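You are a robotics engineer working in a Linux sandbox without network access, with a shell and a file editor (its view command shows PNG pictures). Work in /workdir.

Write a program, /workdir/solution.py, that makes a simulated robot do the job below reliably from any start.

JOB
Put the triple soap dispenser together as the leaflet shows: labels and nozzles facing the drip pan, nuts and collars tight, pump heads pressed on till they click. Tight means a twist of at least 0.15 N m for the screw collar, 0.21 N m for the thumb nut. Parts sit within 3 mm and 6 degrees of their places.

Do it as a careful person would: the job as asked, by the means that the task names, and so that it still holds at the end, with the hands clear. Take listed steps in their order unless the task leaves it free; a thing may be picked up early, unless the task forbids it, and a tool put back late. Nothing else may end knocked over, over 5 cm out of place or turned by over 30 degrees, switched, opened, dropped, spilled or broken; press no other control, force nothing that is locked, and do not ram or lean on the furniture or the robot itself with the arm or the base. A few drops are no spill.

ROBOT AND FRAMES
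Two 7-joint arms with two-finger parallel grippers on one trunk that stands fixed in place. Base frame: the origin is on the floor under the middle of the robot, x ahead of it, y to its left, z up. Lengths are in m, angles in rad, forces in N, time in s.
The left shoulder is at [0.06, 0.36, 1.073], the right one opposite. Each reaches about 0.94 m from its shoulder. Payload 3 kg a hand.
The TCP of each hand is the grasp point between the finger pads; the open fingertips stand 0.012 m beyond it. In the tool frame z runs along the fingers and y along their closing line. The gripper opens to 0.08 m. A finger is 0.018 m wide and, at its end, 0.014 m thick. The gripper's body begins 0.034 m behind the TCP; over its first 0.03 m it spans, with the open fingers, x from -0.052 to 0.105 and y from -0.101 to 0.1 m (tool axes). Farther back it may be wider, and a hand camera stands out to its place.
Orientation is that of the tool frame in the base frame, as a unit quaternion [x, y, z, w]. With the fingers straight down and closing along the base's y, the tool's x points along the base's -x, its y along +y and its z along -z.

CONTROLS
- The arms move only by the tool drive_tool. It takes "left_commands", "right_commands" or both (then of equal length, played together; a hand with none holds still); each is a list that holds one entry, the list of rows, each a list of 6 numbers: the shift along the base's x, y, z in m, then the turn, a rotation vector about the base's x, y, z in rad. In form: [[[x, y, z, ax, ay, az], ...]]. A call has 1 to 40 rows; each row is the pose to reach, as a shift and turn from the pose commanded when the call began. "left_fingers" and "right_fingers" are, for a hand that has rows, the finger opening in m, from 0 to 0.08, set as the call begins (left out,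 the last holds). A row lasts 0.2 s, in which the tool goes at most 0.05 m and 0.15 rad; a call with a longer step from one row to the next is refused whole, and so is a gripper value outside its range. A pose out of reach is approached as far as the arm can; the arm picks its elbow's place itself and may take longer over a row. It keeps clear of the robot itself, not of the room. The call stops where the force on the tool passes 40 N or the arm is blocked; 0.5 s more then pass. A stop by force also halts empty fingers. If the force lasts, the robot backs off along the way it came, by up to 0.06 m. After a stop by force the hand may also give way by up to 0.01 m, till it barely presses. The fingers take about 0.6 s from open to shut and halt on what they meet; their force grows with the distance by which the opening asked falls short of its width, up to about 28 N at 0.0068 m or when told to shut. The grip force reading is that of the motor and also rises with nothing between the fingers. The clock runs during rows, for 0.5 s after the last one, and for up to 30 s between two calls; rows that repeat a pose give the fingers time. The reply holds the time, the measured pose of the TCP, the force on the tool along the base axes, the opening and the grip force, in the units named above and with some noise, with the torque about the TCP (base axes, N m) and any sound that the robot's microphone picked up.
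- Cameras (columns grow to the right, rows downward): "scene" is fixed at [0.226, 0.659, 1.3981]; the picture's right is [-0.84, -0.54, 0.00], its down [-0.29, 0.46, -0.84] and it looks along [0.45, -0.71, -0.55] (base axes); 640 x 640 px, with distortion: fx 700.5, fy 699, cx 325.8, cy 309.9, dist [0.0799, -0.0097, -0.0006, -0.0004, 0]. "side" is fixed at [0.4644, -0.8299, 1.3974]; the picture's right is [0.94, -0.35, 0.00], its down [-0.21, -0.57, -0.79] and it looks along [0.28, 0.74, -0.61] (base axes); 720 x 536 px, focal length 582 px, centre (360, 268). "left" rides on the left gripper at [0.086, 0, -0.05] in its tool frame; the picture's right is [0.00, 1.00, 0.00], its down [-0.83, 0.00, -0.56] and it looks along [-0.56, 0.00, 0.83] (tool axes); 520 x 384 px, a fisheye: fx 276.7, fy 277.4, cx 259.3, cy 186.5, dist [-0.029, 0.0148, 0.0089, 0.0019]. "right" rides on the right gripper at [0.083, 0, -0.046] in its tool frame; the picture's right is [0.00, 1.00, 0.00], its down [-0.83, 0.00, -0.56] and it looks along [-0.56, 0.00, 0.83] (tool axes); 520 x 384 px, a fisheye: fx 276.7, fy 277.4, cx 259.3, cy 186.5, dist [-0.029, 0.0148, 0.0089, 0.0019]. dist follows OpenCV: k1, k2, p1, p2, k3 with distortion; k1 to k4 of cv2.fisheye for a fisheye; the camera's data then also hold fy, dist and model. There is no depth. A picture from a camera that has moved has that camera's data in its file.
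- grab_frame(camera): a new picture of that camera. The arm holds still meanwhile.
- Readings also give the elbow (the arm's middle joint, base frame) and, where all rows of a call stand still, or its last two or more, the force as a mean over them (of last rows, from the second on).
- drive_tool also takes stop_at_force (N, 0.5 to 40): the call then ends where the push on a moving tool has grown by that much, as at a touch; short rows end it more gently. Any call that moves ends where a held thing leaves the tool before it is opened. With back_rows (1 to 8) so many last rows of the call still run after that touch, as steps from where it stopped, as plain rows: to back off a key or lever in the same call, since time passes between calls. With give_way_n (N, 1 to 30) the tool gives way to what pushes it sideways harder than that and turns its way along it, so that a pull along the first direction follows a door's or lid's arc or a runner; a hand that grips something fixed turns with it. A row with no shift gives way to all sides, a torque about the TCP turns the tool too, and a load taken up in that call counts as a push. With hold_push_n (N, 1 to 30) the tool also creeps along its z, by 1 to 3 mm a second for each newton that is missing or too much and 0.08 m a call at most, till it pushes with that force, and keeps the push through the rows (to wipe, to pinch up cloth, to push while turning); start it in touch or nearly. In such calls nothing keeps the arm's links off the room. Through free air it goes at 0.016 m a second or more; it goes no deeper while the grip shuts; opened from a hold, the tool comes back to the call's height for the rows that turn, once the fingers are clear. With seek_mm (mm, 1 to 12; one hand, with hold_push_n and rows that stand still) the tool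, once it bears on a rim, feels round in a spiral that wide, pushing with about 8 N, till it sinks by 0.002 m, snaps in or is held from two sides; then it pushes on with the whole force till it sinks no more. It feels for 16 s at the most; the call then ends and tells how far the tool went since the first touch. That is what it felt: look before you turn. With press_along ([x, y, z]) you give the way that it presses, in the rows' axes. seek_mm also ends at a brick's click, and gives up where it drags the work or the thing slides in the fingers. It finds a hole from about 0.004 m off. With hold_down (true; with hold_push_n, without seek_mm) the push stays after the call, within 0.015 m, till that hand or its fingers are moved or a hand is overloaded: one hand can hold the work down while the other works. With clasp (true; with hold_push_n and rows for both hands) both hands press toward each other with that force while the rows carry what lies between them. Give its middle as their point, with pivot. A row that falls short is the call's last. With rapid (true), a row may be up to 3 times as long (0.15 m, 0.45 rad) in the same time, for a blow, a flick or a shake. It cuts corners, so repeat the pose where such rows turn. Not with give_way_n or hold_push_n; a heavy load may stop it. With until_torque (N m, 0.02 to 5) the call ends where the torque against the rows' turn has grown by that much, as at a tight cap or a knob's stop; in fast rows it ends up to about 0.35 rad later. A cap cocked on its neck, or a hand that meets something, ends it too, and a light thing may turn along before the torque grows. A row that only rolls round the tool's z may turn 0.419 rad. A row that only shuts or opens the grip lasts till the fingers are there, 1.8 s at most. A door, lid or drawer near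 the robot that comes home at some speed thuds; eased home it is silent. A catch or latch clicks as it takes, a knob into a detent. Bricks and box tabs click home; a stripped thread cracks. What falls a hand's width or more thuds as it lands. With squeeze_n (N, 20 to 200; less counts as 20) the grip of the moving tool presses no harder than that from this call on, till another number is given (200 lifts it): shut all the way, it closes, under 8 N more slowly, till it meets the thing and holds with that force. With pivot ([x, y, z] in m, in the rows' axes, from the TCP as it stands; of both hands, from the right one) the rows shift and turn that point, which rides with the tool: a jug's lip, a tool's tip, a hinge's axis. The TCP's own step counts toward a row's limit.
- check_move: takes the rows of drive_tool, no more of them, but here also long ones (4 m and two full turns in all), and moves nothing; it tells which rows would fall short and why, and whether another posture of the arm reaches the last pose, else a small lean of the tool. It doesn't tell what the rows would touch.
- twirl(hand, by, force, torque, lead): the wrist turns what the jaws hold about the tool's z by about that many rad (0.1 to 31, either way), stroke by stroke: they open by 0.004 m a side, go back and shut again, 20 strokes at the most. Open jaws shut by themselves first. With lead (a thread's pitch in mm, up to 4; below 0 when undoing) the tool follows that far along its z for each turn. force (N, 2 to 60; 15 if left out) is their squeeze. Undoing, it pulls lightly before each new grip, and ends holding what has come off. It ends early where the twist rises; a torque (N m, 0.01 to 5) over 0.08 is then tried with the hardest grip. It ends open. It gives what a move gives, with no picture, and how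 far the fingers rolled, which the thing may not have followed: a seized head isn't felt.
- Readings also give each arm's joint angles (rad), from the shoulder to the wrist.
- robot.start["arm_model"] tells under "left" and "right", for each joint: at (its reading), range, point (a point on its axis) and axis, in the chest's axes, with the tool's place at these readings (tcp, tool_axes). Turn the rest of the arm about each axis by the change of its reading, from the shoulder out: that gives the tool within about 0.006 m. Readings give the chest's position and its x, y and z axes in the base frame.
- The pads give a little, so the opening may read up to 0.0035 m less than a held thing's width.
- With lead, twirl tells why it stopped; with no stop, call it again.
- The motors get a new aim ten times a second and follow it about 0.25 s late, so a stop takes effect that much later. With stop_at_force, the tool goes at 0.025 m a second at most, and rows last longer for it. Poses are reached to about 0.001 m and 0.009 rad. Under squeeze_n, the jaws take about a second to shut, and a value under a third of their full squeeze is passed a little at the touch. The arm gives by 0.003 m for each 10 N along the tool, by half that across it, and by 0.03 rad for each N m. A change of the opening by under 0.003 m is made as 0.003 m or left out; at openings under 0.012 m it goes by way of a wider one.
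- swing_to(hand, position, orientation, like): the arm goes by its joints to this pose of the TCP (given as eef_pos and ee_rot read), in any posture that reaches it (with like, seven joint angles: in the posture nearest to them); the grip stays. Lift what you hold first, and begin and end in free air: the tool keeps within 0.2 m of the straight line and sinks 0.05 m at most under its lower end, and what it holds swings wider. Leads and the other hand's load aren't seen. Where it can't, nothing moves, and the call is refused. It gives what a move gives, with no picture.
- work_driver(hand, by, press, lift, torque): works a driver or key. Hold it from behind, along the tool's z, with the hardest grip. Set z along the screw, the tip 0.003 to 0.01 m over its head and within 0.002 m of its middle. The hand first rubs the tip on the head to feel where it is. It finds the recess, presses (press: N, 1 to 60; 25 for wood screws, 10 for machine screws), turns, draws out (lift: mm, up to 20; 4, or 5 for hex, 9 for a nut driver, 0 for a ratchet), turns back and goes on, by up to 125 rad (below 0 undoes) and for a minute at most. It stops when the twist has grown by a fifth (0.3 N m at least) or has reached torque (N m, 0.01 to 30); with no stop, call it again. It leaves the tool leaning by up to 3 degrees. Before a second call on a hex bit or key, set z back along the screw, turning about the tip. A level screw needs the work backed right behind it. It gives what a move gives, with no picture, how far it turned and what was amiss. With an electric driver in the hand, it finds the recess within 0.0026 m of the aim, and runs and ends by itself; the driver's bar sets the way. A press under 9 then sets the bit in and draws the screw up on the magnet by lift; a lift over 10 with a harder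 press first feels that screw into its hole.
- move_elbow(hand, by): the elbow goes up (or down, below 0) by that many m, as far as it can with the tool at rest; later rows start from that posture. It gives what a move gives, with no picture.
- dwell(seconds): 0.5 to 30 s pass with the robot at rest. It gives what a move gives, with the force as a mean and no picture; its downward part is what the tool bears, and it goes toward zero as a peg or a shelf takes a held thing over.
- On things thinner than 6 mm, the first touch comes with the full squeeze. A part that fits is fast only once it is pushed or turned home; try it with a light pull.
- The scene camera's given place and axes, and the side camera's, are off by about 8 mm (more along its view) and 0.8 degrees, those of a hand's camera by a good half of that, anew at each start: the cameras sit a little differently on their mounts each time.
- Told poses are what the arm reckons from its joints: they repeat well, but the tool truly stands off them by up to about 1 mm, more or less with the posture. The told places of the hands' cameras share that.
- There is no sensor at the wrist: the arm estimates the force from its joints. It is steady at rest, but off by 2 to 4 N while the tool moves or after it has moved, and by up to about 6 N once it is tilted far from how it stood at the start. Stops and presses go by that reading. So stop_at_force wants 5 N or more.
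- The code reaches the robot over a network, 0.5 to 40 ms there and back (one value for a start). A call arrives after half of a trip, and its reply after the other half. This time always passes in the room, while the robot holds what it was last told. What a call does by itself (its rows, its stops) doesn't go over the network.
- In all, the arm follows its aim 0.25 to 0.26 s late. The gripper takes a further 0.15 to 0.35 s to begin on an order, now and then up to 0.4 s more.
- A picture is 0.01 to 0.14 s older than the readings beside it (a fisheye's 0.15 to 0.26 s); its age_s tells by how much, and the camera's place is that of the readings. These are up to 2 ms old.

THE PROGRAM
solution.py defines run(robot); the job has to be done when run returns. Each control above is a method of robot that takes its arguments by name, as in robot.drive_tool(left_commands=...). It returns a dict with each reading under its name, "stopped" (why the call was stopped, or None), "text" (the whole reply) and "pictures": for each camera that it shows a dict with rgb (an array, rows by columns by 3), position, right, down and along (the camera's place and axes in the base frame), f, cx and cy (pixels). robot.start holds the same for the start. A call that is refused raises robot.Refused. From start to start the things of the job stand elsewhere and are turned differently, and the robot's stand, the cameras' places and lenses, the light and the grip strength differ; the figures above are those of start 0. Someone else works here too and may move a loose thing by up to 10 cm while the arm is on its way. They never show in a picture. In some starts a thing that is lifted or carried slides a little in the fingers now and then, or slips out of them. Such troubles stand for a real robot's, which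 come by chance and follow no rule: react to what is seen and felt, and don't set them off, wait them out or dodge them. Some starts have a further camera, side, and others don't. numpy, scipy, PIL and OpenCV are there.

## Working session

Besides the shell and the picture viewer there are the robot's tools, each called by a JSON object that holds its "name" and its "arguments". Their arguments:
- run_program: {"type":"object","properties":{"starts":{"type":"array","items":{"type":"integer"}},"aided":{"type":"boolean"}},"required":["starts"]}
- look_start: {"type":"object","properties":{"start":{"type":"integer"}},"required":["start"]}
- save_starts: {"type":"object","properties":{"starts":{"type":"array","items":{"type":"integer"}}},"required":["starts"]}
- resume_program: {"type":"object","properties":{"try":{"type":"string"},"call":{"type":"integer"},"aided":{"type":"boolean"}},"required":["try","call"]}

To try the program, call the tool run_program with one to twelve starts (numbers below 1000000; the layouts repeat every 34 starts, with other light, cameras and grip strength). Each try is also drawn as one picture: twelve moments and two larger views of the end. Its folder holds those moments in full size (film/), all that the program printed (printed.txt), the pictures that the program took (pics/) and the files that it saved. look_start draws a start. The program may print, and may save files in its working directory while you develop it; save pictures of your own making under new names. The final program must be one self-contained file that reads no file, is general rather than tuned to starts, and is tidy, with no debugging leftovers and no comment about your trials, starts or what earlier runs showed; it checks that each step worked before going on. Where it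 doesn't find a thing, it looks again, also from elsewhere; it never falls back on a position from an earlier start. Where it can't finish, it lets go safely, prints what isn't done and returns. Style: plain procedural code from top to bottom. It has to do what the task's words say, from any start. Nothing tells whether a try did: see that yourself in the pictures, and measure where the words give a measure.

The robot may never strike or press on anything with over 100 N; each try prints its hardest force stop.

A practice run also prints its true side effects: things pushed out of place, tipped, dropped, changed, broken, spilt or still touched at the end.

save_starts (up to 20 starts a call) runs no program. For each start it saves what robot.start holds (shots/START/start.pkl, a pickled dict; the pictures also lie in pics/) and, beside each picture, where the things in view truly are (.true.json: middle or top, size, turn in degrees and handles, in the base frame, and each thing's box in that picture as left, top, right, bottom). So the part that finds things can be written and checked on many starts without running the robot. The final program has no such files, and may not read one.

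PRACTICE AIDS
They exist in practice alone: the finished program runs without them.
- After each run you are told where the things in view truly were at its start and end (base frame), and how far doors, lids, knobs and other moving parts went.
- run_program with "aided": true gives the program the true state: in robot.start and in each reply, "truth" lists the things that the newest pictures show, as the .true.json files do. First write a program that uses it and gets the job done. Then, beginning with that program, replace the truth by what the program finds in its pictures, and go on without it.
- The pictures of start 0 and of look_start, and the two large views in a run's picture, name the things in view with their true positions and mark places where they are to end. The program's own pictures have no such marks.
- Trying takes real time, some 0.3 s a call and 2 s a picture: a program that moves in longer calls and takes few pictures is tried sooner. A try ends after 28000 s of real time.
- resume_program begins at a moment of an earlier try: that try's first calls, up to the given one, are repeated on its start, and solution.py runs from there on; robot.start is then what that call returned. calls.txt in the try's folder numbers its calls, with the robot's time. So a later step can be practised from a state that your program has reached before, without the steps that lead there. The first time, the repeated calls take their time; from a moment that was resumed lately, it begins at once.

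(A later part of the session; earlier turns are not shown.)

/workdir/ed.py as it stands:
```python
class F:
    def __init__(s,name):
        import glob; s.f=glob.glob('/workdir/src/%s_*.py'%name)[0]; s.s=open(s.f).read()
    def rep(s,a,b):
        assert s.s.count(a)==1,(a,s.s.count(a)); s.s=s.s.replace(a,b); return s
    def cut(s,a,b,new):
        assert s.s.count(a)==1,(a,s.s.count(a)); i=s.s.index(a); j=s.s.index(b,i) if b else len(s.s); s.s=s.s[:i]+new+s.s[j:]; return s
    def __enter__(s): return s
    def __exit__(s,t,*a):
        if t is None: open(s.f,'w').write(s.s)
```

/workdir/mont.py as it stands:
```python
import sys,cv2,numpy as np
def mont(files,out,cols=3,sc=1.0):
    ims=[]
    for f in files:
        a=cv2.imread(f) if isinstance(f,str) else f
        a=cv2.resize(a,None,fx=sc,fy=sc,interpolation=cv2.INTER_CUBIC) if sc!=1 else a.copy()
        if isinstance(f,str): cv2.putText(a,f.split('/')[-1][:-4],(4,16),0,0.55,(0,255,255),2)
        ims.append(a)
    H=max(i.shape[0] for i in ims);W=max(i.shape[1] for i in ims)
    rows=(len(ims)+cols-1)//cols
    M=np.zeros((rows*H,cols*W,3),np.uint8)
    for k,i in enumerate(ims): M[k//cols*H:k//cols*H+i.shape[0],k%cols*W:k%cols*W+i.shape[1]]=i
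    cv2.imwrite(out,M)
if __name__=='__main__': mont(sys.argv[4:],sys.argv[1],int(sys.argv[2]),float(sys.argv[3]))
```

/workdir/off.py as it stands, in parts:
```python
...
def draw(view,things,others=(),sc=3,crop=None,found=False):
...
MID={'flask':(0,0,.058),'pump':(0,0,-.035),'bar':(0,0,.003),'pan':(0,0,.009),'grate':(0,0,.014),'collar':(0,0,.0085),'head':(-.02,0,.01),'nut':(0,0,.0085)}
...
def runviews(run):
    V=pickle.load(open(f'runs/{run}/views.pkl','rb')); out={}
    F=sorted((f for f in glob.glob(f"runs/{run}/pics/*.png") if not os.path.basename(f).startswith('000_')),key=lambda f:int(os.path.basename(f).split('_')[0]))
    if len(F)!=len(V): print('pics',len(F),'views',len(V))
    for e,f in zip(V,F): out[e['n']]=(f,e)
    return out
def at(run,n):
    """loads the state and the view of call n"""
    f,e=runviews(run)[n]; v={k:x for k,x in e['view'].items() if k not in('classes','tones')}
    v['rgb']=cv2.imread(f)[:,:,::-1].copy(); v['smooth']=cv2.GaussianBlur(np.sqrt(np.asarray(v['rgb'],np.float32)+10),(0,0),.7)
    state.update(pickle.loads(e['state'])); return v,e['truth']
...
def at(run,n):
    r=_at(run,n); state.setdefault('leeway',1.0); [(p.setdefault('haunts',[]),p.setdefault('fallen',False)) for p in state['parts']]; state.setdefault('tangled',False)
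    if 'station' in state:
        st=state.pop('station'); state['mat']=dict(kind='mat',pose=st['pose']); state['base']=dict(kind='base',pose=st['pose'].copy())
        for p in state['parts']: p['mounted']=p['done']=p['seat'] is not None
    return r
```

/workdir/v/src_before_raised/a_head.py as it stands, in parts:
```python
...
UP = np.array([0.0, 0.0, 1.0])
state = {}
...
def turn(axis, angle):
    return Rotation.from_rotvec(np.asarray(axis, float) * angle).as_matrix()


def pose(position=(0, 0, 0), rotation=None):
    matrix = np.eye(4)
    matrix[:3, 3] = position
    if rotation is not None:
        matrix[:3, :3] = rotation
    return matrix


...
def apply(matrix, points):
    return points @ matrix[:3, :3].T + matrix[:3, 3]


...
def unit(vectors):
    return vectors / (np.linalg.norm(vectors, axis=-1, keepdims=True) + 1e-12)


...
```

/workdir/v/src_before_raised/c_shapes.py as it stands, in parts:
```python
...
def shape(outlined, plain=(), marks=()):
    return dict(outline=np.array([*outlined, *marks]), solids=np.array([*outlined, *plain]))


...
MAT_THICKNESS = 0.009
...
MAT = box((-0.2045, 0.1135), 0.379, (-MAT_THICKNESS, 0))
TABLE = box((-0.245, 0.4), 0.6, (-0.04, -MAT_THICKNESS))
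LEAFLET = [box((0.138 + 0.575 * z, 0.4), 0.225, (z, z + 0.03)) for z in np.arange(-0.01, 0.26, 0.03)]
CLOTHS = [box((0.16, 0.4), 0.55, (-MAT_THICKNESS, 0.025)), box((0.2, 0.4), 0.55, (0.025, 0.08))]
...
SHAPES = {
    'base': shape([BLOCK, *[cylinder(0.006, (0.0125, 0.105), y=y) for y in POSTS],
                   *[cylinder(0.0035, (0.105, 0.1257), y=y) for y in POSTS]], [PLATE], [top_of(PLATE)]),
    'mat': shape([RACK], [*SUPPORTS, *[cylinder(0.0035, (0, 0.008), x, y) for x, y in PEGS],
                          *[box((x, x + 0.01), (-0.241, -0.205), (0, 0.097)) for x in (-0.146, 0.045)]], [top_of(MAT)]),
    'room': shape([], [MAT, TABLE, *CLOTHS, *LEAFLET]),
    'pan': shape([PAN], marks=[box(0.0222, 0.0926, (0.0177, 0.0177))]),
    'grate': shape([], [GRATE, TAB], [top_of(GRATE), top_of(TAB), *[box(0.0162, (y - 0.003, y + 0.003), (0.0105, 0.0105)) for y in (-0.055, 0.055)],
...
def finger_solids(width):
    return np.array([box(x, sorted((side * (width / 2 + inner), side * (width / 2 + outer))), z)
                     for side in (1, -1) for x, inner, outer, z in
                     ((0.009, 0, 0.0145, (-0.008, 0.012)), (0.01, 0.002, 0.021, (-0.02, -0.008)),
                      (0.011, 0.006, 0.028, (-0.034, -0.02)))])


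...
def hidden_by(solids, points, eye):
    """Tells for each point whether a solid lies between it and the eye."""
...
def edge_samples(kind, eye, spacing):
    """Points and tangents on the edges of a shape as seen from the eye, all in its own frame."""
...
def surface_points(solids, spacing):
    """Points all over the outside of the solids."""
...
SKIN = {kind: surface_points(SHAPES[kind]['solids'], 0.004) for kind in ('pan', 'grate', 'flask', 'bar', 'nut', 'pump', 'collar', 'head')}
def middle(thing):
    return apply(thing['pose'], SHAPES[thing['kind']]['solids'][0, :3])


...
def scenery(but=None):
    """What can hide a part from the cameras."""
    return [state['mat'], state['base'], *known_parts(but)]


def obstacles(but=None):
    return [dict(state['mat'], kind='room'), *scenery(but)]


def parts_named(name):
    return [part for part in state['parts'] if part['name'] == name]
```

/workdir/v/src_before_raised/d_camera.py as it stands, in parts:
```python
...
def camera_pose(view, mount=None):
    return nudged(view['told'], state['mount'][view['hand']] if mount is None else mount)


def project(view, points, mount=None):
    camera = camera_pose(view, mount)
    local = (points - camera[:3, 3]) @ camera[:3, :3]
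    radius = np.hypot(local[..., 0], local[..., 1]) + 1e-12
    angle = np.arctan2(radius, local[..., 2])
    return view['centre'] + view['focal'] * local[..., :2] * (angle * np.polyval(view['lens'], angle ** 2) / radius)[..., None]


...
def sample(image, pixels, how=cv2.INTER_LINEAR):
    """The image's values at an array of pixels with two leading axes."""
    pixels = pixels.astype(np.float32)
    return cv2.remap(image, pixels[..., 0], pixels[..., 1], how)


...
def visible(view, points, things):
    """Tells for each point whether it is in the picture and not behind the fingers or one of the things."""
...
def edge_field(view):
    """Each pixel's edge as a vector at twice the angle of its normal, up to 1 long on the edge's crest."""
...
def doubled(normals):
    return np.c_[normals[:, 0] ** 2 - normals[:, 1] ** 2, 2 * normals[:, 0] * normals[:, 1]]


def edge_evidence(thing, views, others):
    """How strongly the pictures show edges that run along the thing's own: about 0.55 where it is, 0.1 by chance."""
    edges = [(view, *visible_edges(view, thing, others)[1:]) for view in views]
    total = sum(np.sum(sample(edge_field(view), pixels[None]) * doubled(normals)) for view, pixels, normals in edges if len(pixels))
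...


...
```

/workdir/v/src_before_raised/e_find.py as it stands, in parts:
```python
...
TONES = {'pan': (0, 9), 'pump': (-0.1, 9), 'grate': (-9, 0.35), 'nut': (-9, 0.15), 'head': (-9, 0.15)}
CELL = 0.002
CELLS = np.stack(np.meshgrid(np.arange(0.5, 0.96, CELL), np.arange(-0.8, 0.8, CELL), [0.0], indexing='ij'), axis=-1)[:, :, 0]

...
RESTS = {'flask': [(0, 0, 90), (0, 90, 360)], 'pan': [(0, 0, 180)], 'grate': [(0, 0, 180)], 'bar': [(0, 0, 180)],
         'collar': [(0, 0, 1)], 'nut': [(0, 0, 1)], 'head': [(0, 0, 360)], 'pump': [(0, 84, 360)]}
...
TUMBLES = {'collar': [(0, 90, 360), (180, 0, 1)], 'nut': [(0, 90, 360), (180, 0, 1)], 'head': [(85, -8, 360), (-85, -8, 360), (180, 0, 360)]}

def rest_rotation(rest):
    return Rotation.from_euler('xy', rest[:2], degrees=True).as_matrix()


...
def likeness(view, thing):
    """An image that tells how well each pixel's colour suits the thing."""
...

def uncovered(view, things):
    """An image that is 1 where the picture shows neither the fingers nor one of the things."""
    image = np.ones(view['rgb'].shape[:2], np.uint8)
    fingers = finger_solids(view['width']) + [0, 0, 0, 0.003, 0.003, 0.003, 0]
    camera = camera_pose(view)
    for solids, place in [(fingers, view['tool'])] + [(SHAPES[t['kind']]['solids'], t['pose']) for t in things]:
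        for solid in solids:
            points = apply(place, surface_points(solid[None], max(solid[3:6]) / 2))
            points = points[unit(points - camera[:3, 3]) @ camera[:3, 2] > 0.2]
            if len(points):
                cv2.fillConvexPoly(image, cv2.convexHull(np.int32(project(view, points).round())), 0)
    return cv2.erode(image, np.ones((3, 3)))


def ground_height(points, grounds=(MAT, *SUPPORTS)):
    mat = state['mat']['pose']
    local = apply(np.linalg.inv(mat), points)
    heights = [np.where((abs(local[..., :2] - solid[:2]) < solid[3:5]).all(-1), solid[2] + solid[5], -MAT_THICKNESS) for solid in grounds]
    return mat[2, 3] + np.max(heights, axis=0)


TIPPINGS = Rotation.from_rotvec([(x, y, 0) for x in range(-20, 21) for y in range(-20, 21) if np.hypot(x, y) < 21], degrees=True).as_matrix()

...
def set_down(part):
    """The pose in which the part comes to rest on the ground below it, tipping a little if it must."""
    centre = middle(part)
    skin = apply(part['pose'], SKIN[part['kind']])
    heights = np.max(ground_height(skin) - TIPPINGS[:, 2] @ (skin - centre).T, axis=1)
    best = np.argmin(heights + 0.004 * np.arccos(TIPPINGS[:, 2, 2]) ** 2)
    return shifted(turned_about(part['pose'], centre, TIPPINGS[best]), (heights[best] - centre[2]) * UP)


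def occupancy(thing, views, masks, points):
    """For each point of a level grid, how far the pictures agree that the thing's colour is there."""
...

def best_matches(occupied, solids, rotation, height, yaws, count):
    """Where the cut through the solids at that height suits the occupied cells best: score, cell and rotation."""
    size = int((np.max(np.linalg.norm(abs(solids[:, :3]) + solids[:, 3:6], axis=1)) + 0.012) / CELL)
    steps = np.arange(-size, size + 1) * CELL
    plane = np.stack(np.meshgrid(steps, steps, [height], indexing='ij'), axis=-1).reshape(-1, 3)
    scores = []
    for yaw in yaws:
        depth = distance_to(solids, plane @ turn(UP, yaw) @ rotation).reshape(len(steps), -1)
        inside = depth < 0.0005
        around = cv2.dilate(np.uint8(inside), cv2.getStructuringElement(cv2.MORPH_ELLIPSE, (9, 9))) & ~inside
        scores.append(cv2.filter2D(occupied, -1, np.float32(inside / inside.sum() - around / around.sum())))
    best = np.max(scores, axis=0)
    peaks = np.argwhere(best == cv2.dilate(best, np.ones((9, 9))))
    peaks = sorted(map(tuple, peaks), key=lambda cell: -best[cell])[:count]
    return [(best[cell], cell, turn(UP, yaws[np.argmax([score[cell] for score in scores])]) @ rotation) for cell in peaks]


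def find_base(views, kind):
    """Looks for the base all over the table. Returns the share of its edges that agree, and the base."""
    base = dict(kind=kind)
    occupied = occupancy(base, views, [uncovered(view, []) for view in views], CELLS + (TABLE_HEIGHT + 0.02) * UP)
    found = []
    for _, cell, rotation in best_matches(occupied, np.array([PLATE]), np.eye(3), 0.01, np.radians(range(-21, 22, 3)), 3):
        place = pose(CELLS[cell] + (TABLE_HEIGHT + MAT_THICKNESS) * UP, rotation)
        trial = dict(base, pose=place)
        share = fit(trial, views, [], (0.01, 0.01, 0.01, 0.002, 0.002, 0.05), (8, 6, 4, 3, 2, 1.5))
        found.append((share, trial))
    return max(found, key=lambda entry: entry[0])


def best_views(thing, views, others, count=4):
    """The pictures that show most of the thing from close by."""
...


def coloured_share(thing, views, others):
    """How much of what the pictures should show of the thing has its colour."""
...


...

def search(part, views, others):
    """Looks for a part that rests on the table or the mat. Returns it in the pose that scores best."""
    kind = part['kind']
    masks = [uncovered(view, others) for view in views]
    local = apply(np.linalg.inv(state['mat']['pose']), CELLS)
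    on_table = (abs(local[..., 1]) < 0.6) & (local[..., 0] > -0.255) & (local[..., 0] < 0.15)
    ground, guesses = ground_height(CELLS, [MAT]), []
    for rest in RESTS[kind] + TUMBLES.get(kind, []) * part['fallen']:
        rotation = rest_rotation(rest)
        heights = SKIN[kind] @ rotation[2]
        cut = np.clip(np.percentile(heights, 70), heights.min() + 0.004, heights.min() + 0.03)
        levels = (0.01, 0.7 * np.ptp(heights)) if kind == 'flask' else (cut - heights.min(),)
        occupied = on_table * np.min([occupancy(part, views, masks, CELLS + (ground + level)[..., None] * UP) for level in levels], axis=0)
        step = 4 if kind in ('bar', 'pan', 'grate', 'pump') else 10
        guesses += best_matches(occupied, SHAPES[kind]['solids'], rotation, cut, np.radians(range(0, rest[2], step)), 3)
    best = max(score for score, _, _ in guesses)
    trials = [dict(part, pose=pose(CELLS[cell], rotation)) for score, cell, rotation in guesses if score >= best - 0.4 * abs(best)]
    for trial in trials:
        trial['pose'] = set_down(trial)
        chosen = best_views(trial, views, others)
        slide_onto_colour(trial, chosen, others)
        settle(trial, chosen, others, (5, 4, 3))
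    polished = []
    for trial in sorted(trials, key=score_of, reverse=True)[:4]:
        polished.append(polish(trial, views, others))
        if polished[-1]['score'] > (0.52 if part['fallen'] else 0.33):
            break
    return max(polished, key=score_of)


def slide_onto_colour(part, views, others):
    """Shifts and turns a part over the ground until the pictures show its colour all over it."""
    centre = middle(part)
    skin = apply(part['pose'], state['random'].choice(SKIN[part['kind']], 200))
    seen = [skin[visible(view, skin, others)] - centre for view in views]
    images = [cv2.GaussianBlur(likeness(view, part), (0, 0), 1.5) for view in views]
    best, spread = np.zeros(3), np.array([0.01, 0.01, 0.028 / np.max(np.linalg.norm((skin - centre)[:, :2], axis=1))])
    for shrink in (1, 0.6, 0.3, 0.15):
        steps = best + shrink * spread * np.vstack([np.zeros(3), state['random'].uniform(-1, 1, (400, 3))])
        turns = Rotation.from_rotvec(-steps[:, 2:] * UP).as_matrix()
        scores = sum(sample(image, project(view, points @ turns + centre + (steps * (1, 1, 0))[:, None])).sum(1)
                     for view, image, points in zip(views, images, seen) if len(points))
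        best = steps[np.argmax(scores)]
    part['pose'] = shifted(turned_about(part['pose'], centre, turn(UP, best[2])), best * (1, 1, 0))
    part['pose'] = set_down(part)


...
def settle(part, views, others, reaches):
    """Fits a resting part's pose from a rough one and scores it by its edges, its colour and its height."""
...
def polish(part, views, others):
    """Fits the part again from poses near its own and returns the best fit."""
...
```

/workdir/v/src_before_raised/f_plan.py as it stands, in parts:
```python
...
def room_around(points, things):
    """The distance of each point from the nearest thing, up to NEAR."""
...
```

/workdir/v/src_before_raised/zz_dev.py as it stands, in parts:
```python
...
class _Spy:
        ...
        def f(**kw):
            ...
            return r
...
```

```bash
cd /workdir; cat > p1.py <<'E'
from ed import F
with F('e') as f:
    f.cut("def ground_height(points, grounds", "TIPPINGS =", '''def ground_height(points, ceiling=0.013):
    """The height of the highest flat top under each point, leaving out those more than the ceiling above the mat."""
    mat = state['mat']['pose']
    heights = np.full(points.shape[:-1], -MAT_THICKNESS)
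    grounds = [(thing['pose'], SHAPES[thing['kind']]['solids']) for thing in scenery() if thing.get('mounted', True)]
    for place, solids in [(mat, [MAT]), *grounds]:
        local = apply(np.linalg.inv(place), points)
        for solid in solids:
            top = place[2, 3] + solid[2] + solid[5] - mat[2, 3]
            if top < ceiling and not solid[6]:
                heights[(abs(local[..., :2] - solid[:2]) < solid[3:5]).all(-1) & (heights < top)] = top
    return mat[2, 3] + heights


def skin_and_ground(part):
    """Points all over a part and the height of what is below each."""
    skin = apply(part['pose'], SKIN[part['kind']])
    return skin, ground_height(skin, max(0.013, middle(part)[2] - state['mat']['pose'][2, 3]))


''')
    f.rep('''    centre = middle(part)
    skin = apply(part['pose'], SKIN[part['kind']])
    heights = np.max(ground_height(skin) - TIPPINGS''','''    centre = middle(part)
    skin, ground = skin_and_ground(part)
    heights = np.max(ground - TIPPINGS''')
    f.rep('''    skin = apply(part['pose'], SKIN[part['kind']])
    off_ground = max(0, abs(np.min(skin[:, 2] - ground_height(skin))) - 0.005)''','''    skin, ground = skin_and_ground(part)
    off_ground = max(0, abs(np.min(skin[:, 2] - ground)) - 0.005)''')
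    f.rep("ground_height(CELLS, [MAT])","ground_height(CELLS, 0.005)")
    f.rep('''def search(part, views, others):''','''def outline_kernel(kind, rotation, size):
    """The edge field that a part so turned gives from above, around its middle."""
    eye = 5 * rotation[2]
    samples = edge_samples(kind, eye, FINE_CELL)
    samples = samples[~hidden_by(SHAPES[kind]['solids'], samples[:, :3], eye)]
    cells = np.int32(np.round((samples[:, :3] - SHAPES[kind]['solids'][0, :3]) @ rotation[:2].T / FINE_CELL)) + size
    kernel = np.zeros((2 * size + 1, 2 * size + 1, 2), np.float32)
    np.add.at(kernel, tuple(cells.T), doubled(samples[:, 3:] @ rotation[:2].T * (1, -1)) / len(samples))
    return kernel


def guesses_on_top(part, rest, views, others):
    """Poses on top of the things near where a part fell, in which its outline suits the pictures' edges best."""
    kind, rotation = part['kind'], rest_rotation(rest)
    skin = (SKIN[kind] - SHAPES[kind]['solids'][0, :3]) @ rotation.T
    radius, height = np.linalg.norm(skin[:, :2], axis=1).max(), -skin[:, 2].min()
    rotations = [turn(UP, yaw) @ rotation for yaw in np.arange(0, np.radians(rest[2]), 0.004 / radius)]
    kernels = [outline_kernel(kind, turned, int(radius / FINE_CELL) + 2) for turned in rotations]
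    steps = np.arange(-0.2, 0.2, FINE_CELL)
    cells = np.stack(np.meshgrid(steps, steps, [0.0], indexing='ij'), axis=-1)[:, :, 0] + middle(part) * (1, 1, 0)
    ground, found = ground_height(cells, 0.115), []
    for level in np.unique(ground[ground > state['mat']['pose'][2, 3] + 0.011]):
        points, field, count = cells + (level + height) * UP, 0, 0
        for view in views:
            seen = visible(view, points.reshape(-1, 3), others).reshape(*ground.shape, 1)
            field += seen * edge_field(dict(smooth=sample(view['smooth'], project(view, points))))
            count += seen
        field = cv2.GaussianBlur(np.float32(field / np.maximum(count, 2)), (0, 0), 0.8)
        scores = np.array([sum(cv2.filter2D(field[..., i], -1, kernel[..., i]) for i in (0, 1)) for kernel in kernels])
        best = scores.max(0) * cv2.dilate(np.uint8(ground == level), np.ones((7, 7)))
        for cell in map(tuple, np.argwhere((best == cv2.dilate(best, np.ones((9, 9)))) & (best > 0))):
            found.append((best[cell], pose(points[cell], rotations[scores[:, cell[0], cell[1]].argmax()]) @ pose(-SHAPES[kind]['solids'][0, :3])))
    return sorted(found, key=lambda entry: -entry[0])[:20]


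def search(part, views, others):''')
    f.rep("CELL = 0.002\n","CELL, FINE_CELL = 0.002, 0.0015\n")
E
python p1.py; cat > t36.py <<'E'
from off import *
import off
CASES=[('56',532,'pump'),('63',692,'pump'),('46',1162,'head'),('56',1675,'head'),('63',830,'pump'),('46',1414,'head'),('55',951,'head')]
def load(run,n,name):
    run='028_start'+run if len(run)<3 else run
    R=runviews(run); ks=[k for k in sorted(R) if k<=n][-3:]; views=[at(run,k)[0] for k in ks]; T=sum([R[k][1]['truth'] for k in ks],[])
    T=list({tuple(t['centre']):t for t in T if t['name'].split()[-1]==name}.values())
    return views,T,[p for p in parts_named(name) if p['lost'] and not p['missing']][0]
def err(p,T): return round(1000*min(np.linalg.norm(apply(p['pose'],np.array(MID[p['kind']]))-t['centre']) for t in T))
if __name__=='__main__':
  for c in CASES:
    views,T,part=load(*c); print(c); others=scenery()
    for rest in RESTS[part['kind']]+TUMBLES.get(part['kind'],[]):
        t0=time.time(); G=guesses_on_top(part,rest,views,others); out=[]; t1=time.time()
        for s,place in G[:8]:
            t=dict(part,pose=place); e0=err(t,T); t['pose']=set_down(t); settle(t,best_views(t,views,others),others,(5,4,3)); out.append(f"{s:.2f}/{e0}>{t['score']:.2f}/{err(t,T)}")
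        print('  ',rest[:2],'%.1fs'%(t1-t0),*out)
E
python t36.py
```

```text
('56', 532, 'pump')
   (0, 84) 30.6s 0.12/93>0.06/93 0.12/95>0.03/96 0.11/3>0.29/1 0.10/94>0.02/95 0.10/159>0.03/158 0.10/94>0.02/95 0.10/101>0.01/99 0.10/125>0.00/124
('63', 692, 'pump')
   (0, 84) 27.1s 0.11/7>0.27/2 0.11/73>0.14/73 0.11/142>0.06/140 0.11/73>0.03/74 0.11/141>0.09/138 0.10/161>0.05/160 0.10/35>0.15/37 0.10/33>0.10/32
('46', 1162, 'head')
   (0, 0) 23.5s 0.18/4>0.15/6 0.18/177>0.12/178 0.17/92>0.17/91 0.16/178>0.13/178 0.16/130>0.14/132 0.16/86>0.20/85 0.16/130>0.13/129 0.16/168>0.12/168
   (85, -8) 24.3s 0.17/145>0.05/144 0.17/142>0.19/143 0.17/200>0.06/203 0.17/217>0.18/219 0.16/182>0.19/184 0.16/71>0.18/72 0.16/157>0.09/158 0.16/172>0.28/173
   (-85, -8) 24.2s 0.18/227>0.15/229 0.18/177>0.18/179 0.17/241>0.10/238 0.17/206>0.05/208 0.16/152>0.16/153 0.16/131>0.23/134 0.16/141>0.07/141 0.16/118>0.08/119
   (180, 0) 20.2s 0.15/23>0.04/21 0.14/4>0.19/6 0.13/159>0.01/156 0.13/180>0.14/180 0.13/176>0.19/174 0.13/71>0.21/73 0.12/129>0.00/130 0.12/89>0.16/91
('56', 1675, 'head')
   (0, 0) 18.0s 0.21/6>0.22/4 0.20/26>0.06/25 0.19/177>0.22/177 0.18/192>-0.00/191 0.18/192>0.14/196 0.16/206>0.22/207 0.16/155>0.02/155 0.16/241>0.24/241
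   (85, -8) 17.6s 0.17/275>0.21/281 0.17/248>0.17/244 0.17/184>0.07/186 0.16/260>0.20/258 0.16/184>0.02/183 0.16/280>0.25/278 0.16/179>0.42/182 0.15/189>0.00/191
   (-85, -8) 17.2s 0.19/281>0.20/279 0.18/187>0.10/190 0.17/268>0.18/265 0.17/163>0.16/161 0.17/189>0.01/190 0.15/176>0.14/176 0.15/210>0.19/214 0.15/207>0.21/206
   (180, 0) 17.3s 0.17/6>0.18/8 0.16/25>0.08/25 0.15/176>0.28/171 0.15/189>0.02/192 0.15/204>0.18/200 0.13/178>0.11/178 0.13/177>0.23/176 0.13/199>0.00/198
('63', 830, 'pump')
   (0, 84) 20.7s 0.12/141>0.03/138 0.12/142>0.05/142 0.12/6>0.28/2 0.11/103>0.03/103 0.11/73>0.14/72 0.10/105>0.01/104 0.10/74>0.04/74 0.10/146>0.03/146
('46', 1414, 'head')
   (0, 0) 20.1s 0.21/88>0.14/87 0.20/91>0.14/89 0.20/117>0.21/116 0.20/177>0.17/177 0.19/75>0.13/73 0.19/114>0.16/114 0.18/92>0.16/91 0.18/155>0.29/153
   (85, -8) 20.7s 0.22/106>0.09/106 0.22/106>0.03/104 0.22/109>0.02/109 0.22/107>0.02/103 0.20/177>0.23/175 0.20/129>0.29/130 0.20/116>0.36/116 0.20/133>0.33/133
   (-85, -8) 24.1s 0.22/106>0.02/101 0.22/106>0.01/101 0.21/107>0.01/101 0.21/117>0.23/116 0.20/120>0.23/118 0.19/136>0.00/134 0.19/114>0.04/110 0.19/92>0.23/93
   (180, 0) 25.9s 0.17/117>0.25/115 0.16/18>0.08/17 0.15/134>0.00/133 0.15/117>0.00/122 0.15/178>0.22/178 0.15/5>0.18/6 0.14/129>0.00/135 0.14/92>0.18/92
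('55', 951, 'head')
   (0, 0) 23.1s 0.22/177>0.07/176 0.21/226>0.00/233 0.21/168>0.20/166 0.20/138>0.17/138 0.19/167>0.22/169 0.19/176>0.13/175 0.18/161>0.09/163 0.18/171>0.24/174
   (85, -8) 23.8s 0.21/170>0.23/165 0.18/166>0.14/167 0.17/172>0.14/172 0.16/173>0.11/175 0.16/171>0.15/175 0.16/170>0.29/173 0.16/173>0.22/173 0.15/125>0.24/120
   (-85, -8) 23.6s 0.19/170>0.21/164 0.18/168>0.20/170 0.17/166>0.19/167 0.17/129>0.14/128 0.17/135>0.16/133 0.16/173>0.13/177 0.16/171>0.15/171 0.16/141>0.18/137
   (180, 0) 24.1s 0.15/173>0.29/175 0.15/161>0.18/161 0.15/170>0.19/167 0.14/136>0.24/142 0.13/166>0.12/166 0.13/166>0.14/166 0.13/223>0.02/232 0.12/174>0.18/171src:301: RuntimeWarning: divide by zero encountered in scalar divide
```

```bash
cd /workdir; cat > p2.py <<'E'
from ed import F
with F('e') as f:
    f.cut("def outline_kernel(","def search(part","")
    f.rep("CELL, FINE_CELL = 0.002, 0.0015\n","CELL = 0.002\n")
E
python p2.py; cat > t37.py <<'E'
from t36 import *
def occ2(part,views,others,points,where):
    total, weight = np.zeros(points.shape[:2]), np.zeros(points.shape[:2])
    for view in views:
        seen=where.copy(); seen[where]=visible(view,points[where],others)
        distance = np.linalg.norm(points - camera_pose(view)[:3, 3], axis=2)
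        counts=seen*(distance<.55)/distance**2
        total += counts * sample(likeness(view, part), project(view,points)); weight += counts
    return np.float32(((total + 0.5) / (weight + 1)) ** 2)
ims=[]
for c in CASES:
    views,T,part=load(*c); print(c); others=scenery(); kind=part['kind']; G=[]; t0=time.time()
    ground=ground_height(CELLS,.115); row=[]
    for level in np.unique(ground[ground>state['mat']['pose'][2,3]+.011]):
      near=cv2.dilate(np.uint8(ground==level),np.ones((61,61)))>0; on=cv2.dilate(np.uint8(ground==level),np.ones((21,21)))>0
      for i,rest in enumerate(RESTS[kind]+TUMBLES.get(kind,[])):
        rotation = rest_rotation(rest); heights = SKIN[kind] @ rotation[2]
        cut = np.clip(np.percentile(heights, 70), heights.min() + 0.004, heights.min() + 0.03)
        o=occ2(part,views,others,CELLS+(level+cut-heights.min())*UP,near)
        if i==0: row.append(o[30:200,230:480])
        for s,cell,r in best_matches(o, SHAPES[kind]['solids'], rotation, cut, np.radians(range(0, rest[2], 4 if kind=='pump' else 10)), 3):
            if on[cell]: G.append((s,level,pose(CELLS[cell]+(level-heights.min())*UP,r)))
    t1=time.time(); out=[]; ims.append(np.hstack((row*2)[:8]))
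    for s,level,place in sorted(G,key=lambda g:-g[0])[:7]:
        t=dict(part,pose=place); e0=err(t,T); t['pose']=set_down(t); ch=best_views(t,views,others); settle(t,ch,others,(5,4,3)); out.append(f"L{1000*(level-.749):.0f} {s:.2f}/{e0}>{t['score']:.2f}/{err(t,T)}")
    print('  ','%.1fs'%(t1-t0),*out)
cv2.imwrite('v/o.png',np.uint8(255*np.vstack(ims)))
E
python t37.py
```

```text
('56', 532, 'pump')
   19.8s L12 0.56/59>0.05/59 L111 0.54/304>0.11/300 L103 0.48/132>0.01/136 L103 0.48/133>0.01/137 L12 0.43/17>0.01/17 L111 0.41/138>0.01/134 L111 0.40/291>0.00/296
('63', 692, 'pump')
   17.4s L30 0.67/7>0.28/2 L30 0.49/179>-0.03/181 L34 0.49/175>-0.01/178 L34 0.48/86>0.04/82 L110 0.48/148>0.03/145 L11 0.48/22>0.11/24 L103 0.47/185>0.05/189
('46', 1162, 'head')
   30.7s L103 0.61/290>0.05/293 L103 0.61/286>0.11/290 L110 0.56/285>0.09/289 L11 0.55/3>0.23/2 L11 0.55/41>0.11/42 L110 0.55/258>0.09/258 L11 0.55/37>0.04/41
('56', 1675, 'head')
   28.4s L105 0.76/1>0.31/2 L105 0.62/38>0.14/38 L105 0.62/25>0.04/26 L105 0.61/25>0.05/26 L105 0.61/28>0.05/29 L105 0.60/6>0.18/8 L105 0.60/38>0.08/40
('63', 830, 'pump')
   15.6s L30 0.64/6>0.28/2 L11 0.49/19>0.09/22 L34 0.47/174>-0.01/171 L12 0.47/297>0.04/295 L30 0.47/178>-0.01/177 L11 0.46/54>0.05/56 L103 0.44/136>0.01/138
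('46', 1414, 'head')
   29.2s L11 0.65/2>0.29/2 L11 0.59/39>0.19/39 L11 0.58/41>0.12/39 L11 0.58/3>0.18/6 L103 0.58/284>0.06/287 L103 0.57/288>0.04/291 L11 0.56/27>0.10/29
('55', 951, 'head')
   30.1s L34 0.56/178>0.16/176 L12 0.53/143>0.22/143 L34 0.49/181>0.14/177 L34 0.49/185>0.20/186 L34 0.48/197>0.10/196 L30 0.47/120>0.07/118 L12 0.47/149>0.15/150
```

View /workdir/v/o.png

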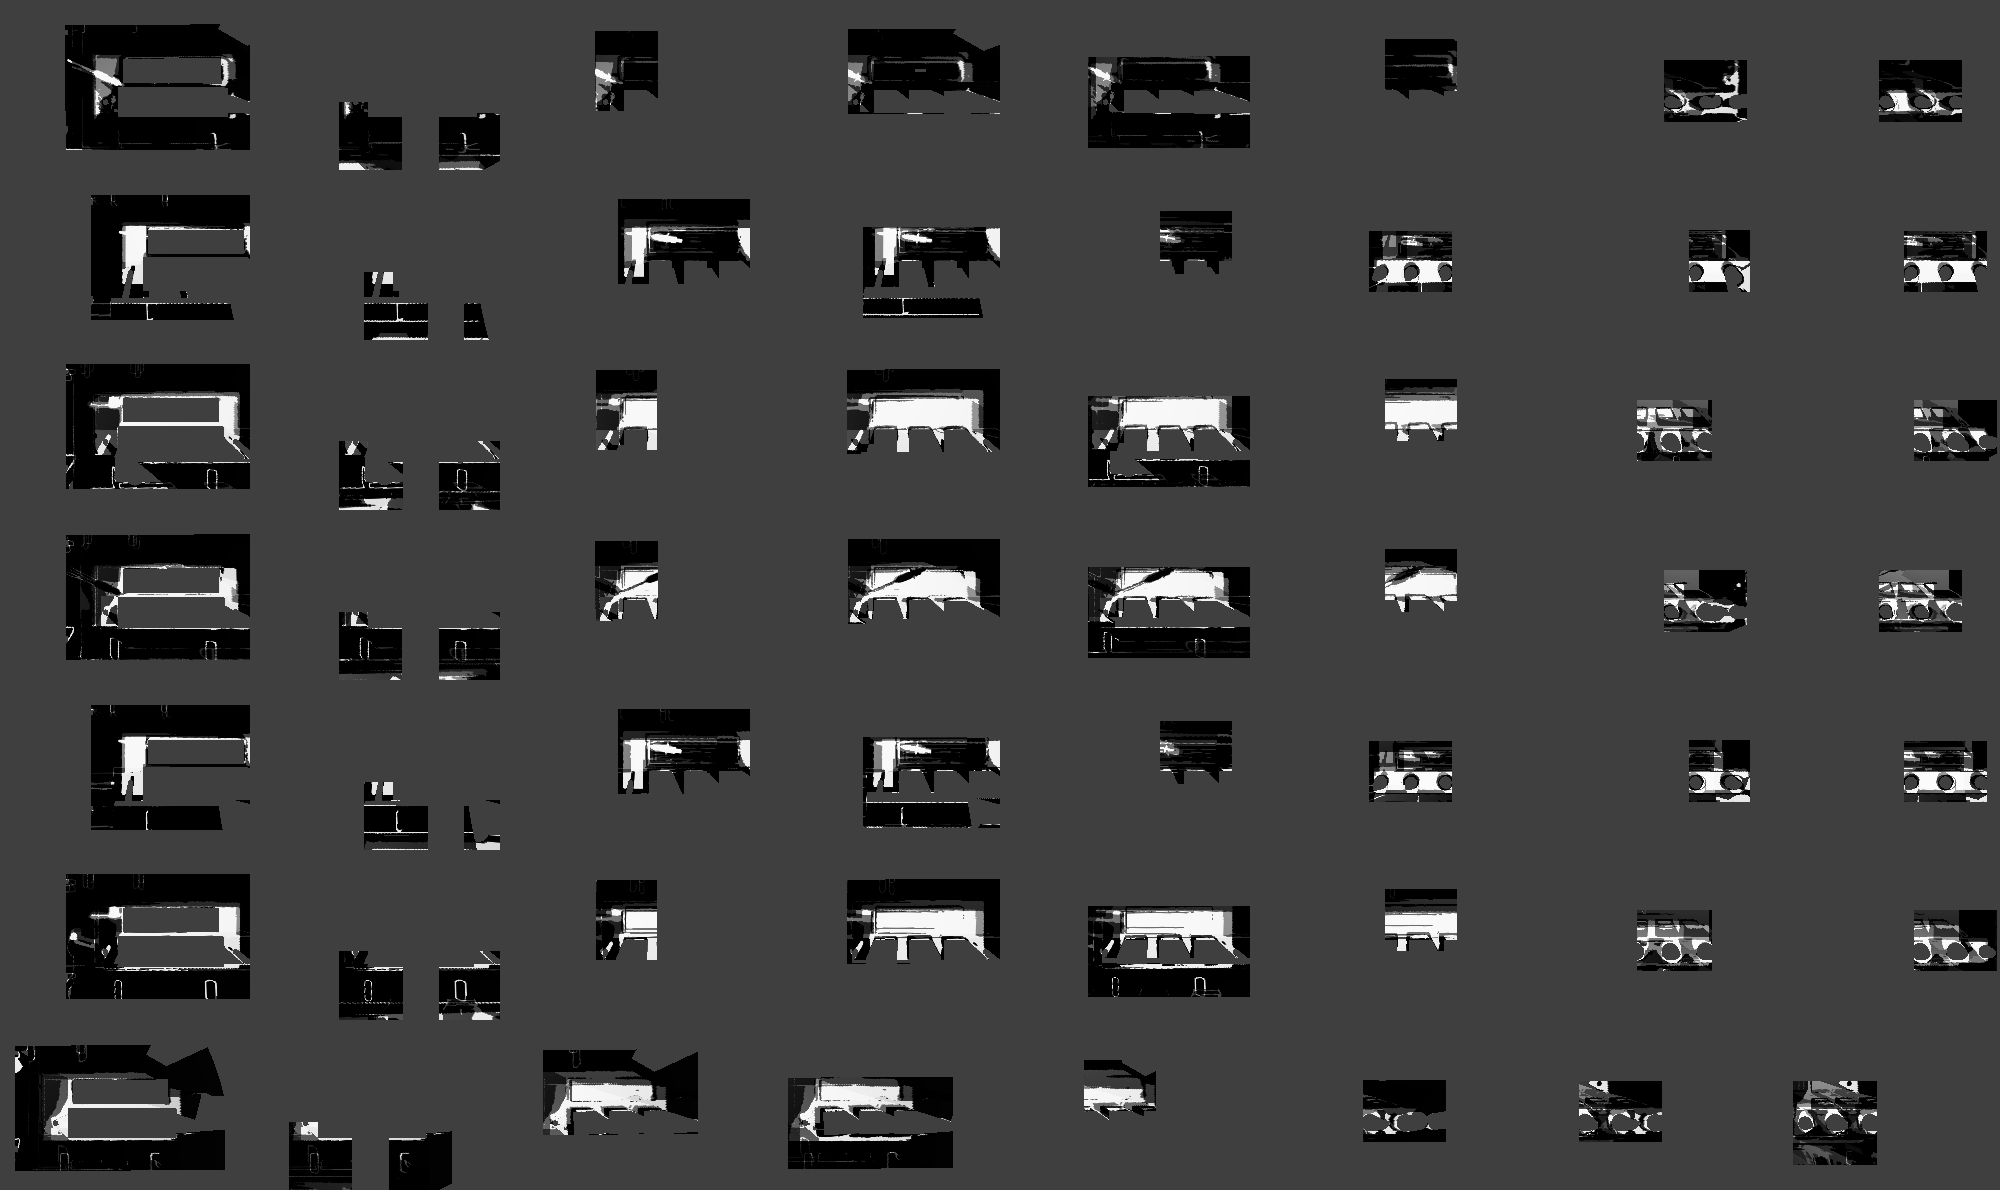

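```bash
cd /workdir; cat > p3.py <<'E'
from ed import F
with F('e') as f:
    f.cut("def uncovered(view, things):","def ground_height", '''def uncovered(view, things, above=0.0):
    """An image that is 1 where the picture shows neither the fingers nor one of the things that reach above that height."""
    image = np.ones(view['rgb'].shape[:2], np.uint8)
    fingers = finger_solids(view['width']) + [0, 0, 0, 0.003, 0.003, 0.003, 0]
    camera = camera_pose(view)
    for solids, place in [(fingers, view['tool'])] + [(SHAPES[t['kind']]['solids'], t['pose']) for t in things]:
        for solid in solids:
            points = apply(place, surface_points(solid[None], max(solid[3:6]) / 2))
            points = points[unit(points - camera[:3, 3]) @ camera[:3, 2] > 0.2]
            if len(points) and points[:, 2].max() > above:
                cv2.fillConvexPoly(image, cv2.convexHull(np.int32(project(view, points).round())), 0)
    return cv2.erode(image, np.ones((3, 3)))


''')
    f.rep('''def best_matches(occupied, solids, rotation, height, yaws, count):''','''def best_matches(occupied, solids, rotation, height, yaws, allowed=True):''')
    f.rep('''    best = np.max(scores, axis=0)
''','''    best = np.where(allowed, np.max(scores, axis=0), -1)
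''')
    f.rep("[:count]\n    return [(best[cell]","[:3]\n    return [(best[cell]")
    f.rep("np.radians(range(-21, 22, 3)), 3)","np.radians(range(-21, 22, 3)))")
    f.cut("def search(part, views, others):","def slide_onto_colour",'''def stands_out(part, views, others):
    """By how much the part has more of its colour than what is right around it in the pictures."""
    around = []
    for view in views:
        free = uncovered(view, [part])
        around.append(likeness(view, part)[(free > cv2.erode(free, np.ones((11, 11)))) & (uncovered(view, []) > cv2.dilate(1 - uncovered(view, []), np.ones((11, 11))))])
    return coloured_share(part, views, others) - np.sum(np.concatenate(around)) / max(1, sum(map(len, around)))


def guess_poses(part, views, others, ledge):
    """Rough poses in which the part may rest on the table or the mat, or on a ledge that high above the mat."""
    kind, mat = part['kind'], state['mat']['pose']
    local = apply(np.linalg.inv(mat), CELLS)
    on_table = (abs(local[..., 1]) < 0.6) & (local[..., 0] > -0.255) & (local[..., 0] < 0.15)
    cells, ground = CELLS, ground_height(CELLS, ledge + 0.005)
    allowed = room_around((CELLS + ground[..., None] * UP).reshape(-1, 3), [dict(state['mat'], kind='backdrop')]).reshape(ground.shape) > 0.006
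    if ledge:
        near = abs(local[0, :, 1]) < 0.33
        allowed &= cv2.dilate(np.uint8(ground > mat[2, 3] + ledge - 0.005), np.ones((15, 15))) > 0
        cells, on_table, allowed, ground = CELLS[:, near], on_table[:, near], allowed[:, near], np.array(mat[2, 3] + ledge)
    masks = [uncovered(view, others, ledge and ground + 0.006) for view in views]
    guesses = []
    for rest in RESTS[kind] + TUMBLES.get(kind, []) * part['fallen']:
        rotation = rest_rotation(rest)
        heights = SKIN[kind] @ rotation[2]
        cut = np.clip(np.percentile(heights, 40 if kind == 'pump' else 70), heights.min() + 0.004, heights.min() + 0.03)
        levels = (0.01, 0.7 * np.ptp(heights)) if kind == 'flask' else (cut - heights.min(),)
        occupied = on_table * np.min([occupancy(part, views, masks, cells + (ground + level)[..., None] * UP) for level in levels], axis=0)
        yaws = np.radians(range(0, rest[2], 4 if kind in ('bar', 'pan', 'grate', 'pump') else 10))
        guesses += [(score, pose(cells[cell] + (ledge and ground - heights.min()) * UP, turned))
                    for score, cell, turned in best_matches(occupied, SHAPES[kind]['solids'], rotation, cut, yaws, allowed)]
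    best = max(score for score, _ in guesses)
    return [place for score, place in guesses if score >= best - 0.4 * abs(best)]


def search(part, views, others, ledge=0):
    """Looks for a part that rests on the ground or on a ledge. Returns it in the pose that scores best."""
    trials = [dict(part, pose=place) for place in guess_poses(part, views, others, ledge)]
    for trial in trials:
        trial['pose'] = set_down(trial)
        chosen = best_views(trial, views, others)
        if not ledge:
            slide_onto_colour(trial, chosen, others)
        settle(trial, chosen, others, (5, 4, 3))
    polished = []
    for trial in sorted(trials, key=score_of, reverse=True)[:2 if ledge else 4]:
        polished.append(polish(trial, views, others))
        if ledge:
            polished[-1]['score'] *= np.clip(stands_out(polished[-1], best_views(trial, views, others), others) / 0.4, 0, 1)
        if polished[-1]['score'] > (0.52 if part['fallen'] else 0.33):
            break
    return max(polished, key=score_of)


''')
    f.rep('''

def rest_rotation''','''# How high above the mat a falling part may be caught: on the base's plate, on the pan or the block, on the rack or the bar.
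LEDGES = (0.0115, 0.031, 0.107)


def rest_rotation''')
with F('c') as f:
    f.rep("""    'room': shape([], [MAT, TABLE, *CLOTHS, *LEAFLET]),
""","""    'table': shape([], [MAT, TABLE]),
    'backdrop': shape([], [*CLOTHS, *LEAFLET]),
""")
    f.rep("[dict(state['mat'], kind='room'), *scenery(but)]","[dict(state['mat'], kind='table'), dict(state['mat'], kind='backdrop'), *scenery(but)]")
E
python p3.py; grep -n "'room'" src/*.py t10.py; cat > t37.py <<'E'
from t36 import *
for c in CASES+[('56',1089,'pump'),('59',1028,'head'),('55',872,'head')]:
    views,T,part=load(*c); others=scenery(); out=[]
    for L in (0,*LEDGES):
        t0=time.time(); t=search(part,views,others,L); out.append(f"| {t['score']:.2f}/{err(t,T)} c{stands_out(t,views,others):.2f} {time.time()-t0:.0f}s")
    print(c,*out,flush=True)
E
python t37.py
```

```text
('56', 532, 'pump') | 0.11/302 c0.36 7s | 0.31/1 c0.59 8s | 0.29/1 c0.59 7s | 0.09/167 c0.36 8s
('63', 692, 'pump') | 0.07/246 c0.18 8s | 0.10/26 c0.27 6s | 0.27/2 c0.51 10s | 0.09/135 c0.35 6s
('46', 1162, 'head') | 0.16/213 c0.19 12s | 0.25/2 c0.57 7s | 0.12/152 c0.20 5s | 0.10/288 c0.26 7s
('56', 1675, 'head') | 0.17/163 c0.07 9s | 0.10/154 c-0.05 4s | 0.14/183 c0.31 7s | 0.35/1 c0.75 7s
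('63', 830, 'pump') | 0.09/197 c0.34 7s | 0.14/105 c0.18 4s | 0.13/99 c0.23 5s | 0.11/109 c0.28 6s
('46', 1414, 'head') | 0.37/2 c0.63 8s | 0.29/2 c0.71 7s | 0.35/201 c0.33 2s | 0.13/262 c0.26 7s
('55', 951, 'head') | 0.27/4 c0.75 9s | 0.30/140 c0.53 5s | 0.33/164 c0.33 3s | 0.06/41 c0.20 6s
('56', 1089, 'pump') | 0.09/326 c0.27 9s | 0.26/2 c0.61 6s | 0.29/2 c0.56 5s | 0.04/117 c0.18 7s
('59', 1028, 'head') | 0.51/1 c0.72 9s | 0.18/149 c0.46 4s | 0.35/238 c0.02 3s | 0.00/231 c0.01 7s
('55', 872, 'head') | 0.43/1 c0.75 9s | 0.12/176 c0.47 5s | 0.23/254 c0.20 3s | 0.07/185 c-0.07 4s
```

```bash
cd /workdir; cat > t38.py <<'E'
from t36 import *
rows=[]
for c,L in ((('63',692,'pump'),.031),(('63',830,'pump'),.031),(('46',1162,'head'),.0115),(('59',1028,'head'),.031),(('55',951,'head'),.031),(('55',951,'head'),.0115)):
    views,T,part=load(*c); others=scenery(); t=search(part,views,others,L); bv=best_views(t,views,others)
    print(c,t['score'],err(t,T),len(bv),edge_evidence(t,bv,others),coloured_share(t,bv,others),stands_out(t,bv,others),apply(np.linalg.inv(state['mat']['pose']),middle(t)))
    rows.append(np.hstack([draw(v,[t],others,sc=2,crop=300) for v in views]))
cv2.imwrite('v/o.png',np.hstack([np.vstack(rows[:3]),np.vstack(rows[3:])]))
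E
python t38.py
```

```text
('63', 692, 'pump') 0.2797376782646069 2 3 0.2797376782646069 0.8942375 0.5149337 [-0.0692 -0.0696  0.0377]
('63', 830, 'pump') 0.10988485740453798 96 1 0.17286990807977543 0.7708787 0.25503707 [ 0.0005 -0.1196  0.038 ]
('46', 1162, 'head') 0.23193405635849715 2 3 0.23193405635849715 0.9132307 0.57923126 [-0.0818 -0.1139  0.0238]
('59', 1028, 'head') 0.09796167156445801 261 2 0.38687541159972927 1.0 0.10128498 [-0.0506 -0.0101  0.037 ]
('55', 951, 'head') 0.2559059767437074 169 1 0.2971069166354909 0.6745305 0.3445305 [ 0.0212 -0.0683  0.0458]
('55', 951, 'head') 0.24352346588843232 140 1 0.24352346588843232 0.840425 0.510425 [-0.0407  0.1069  0.0212]
```

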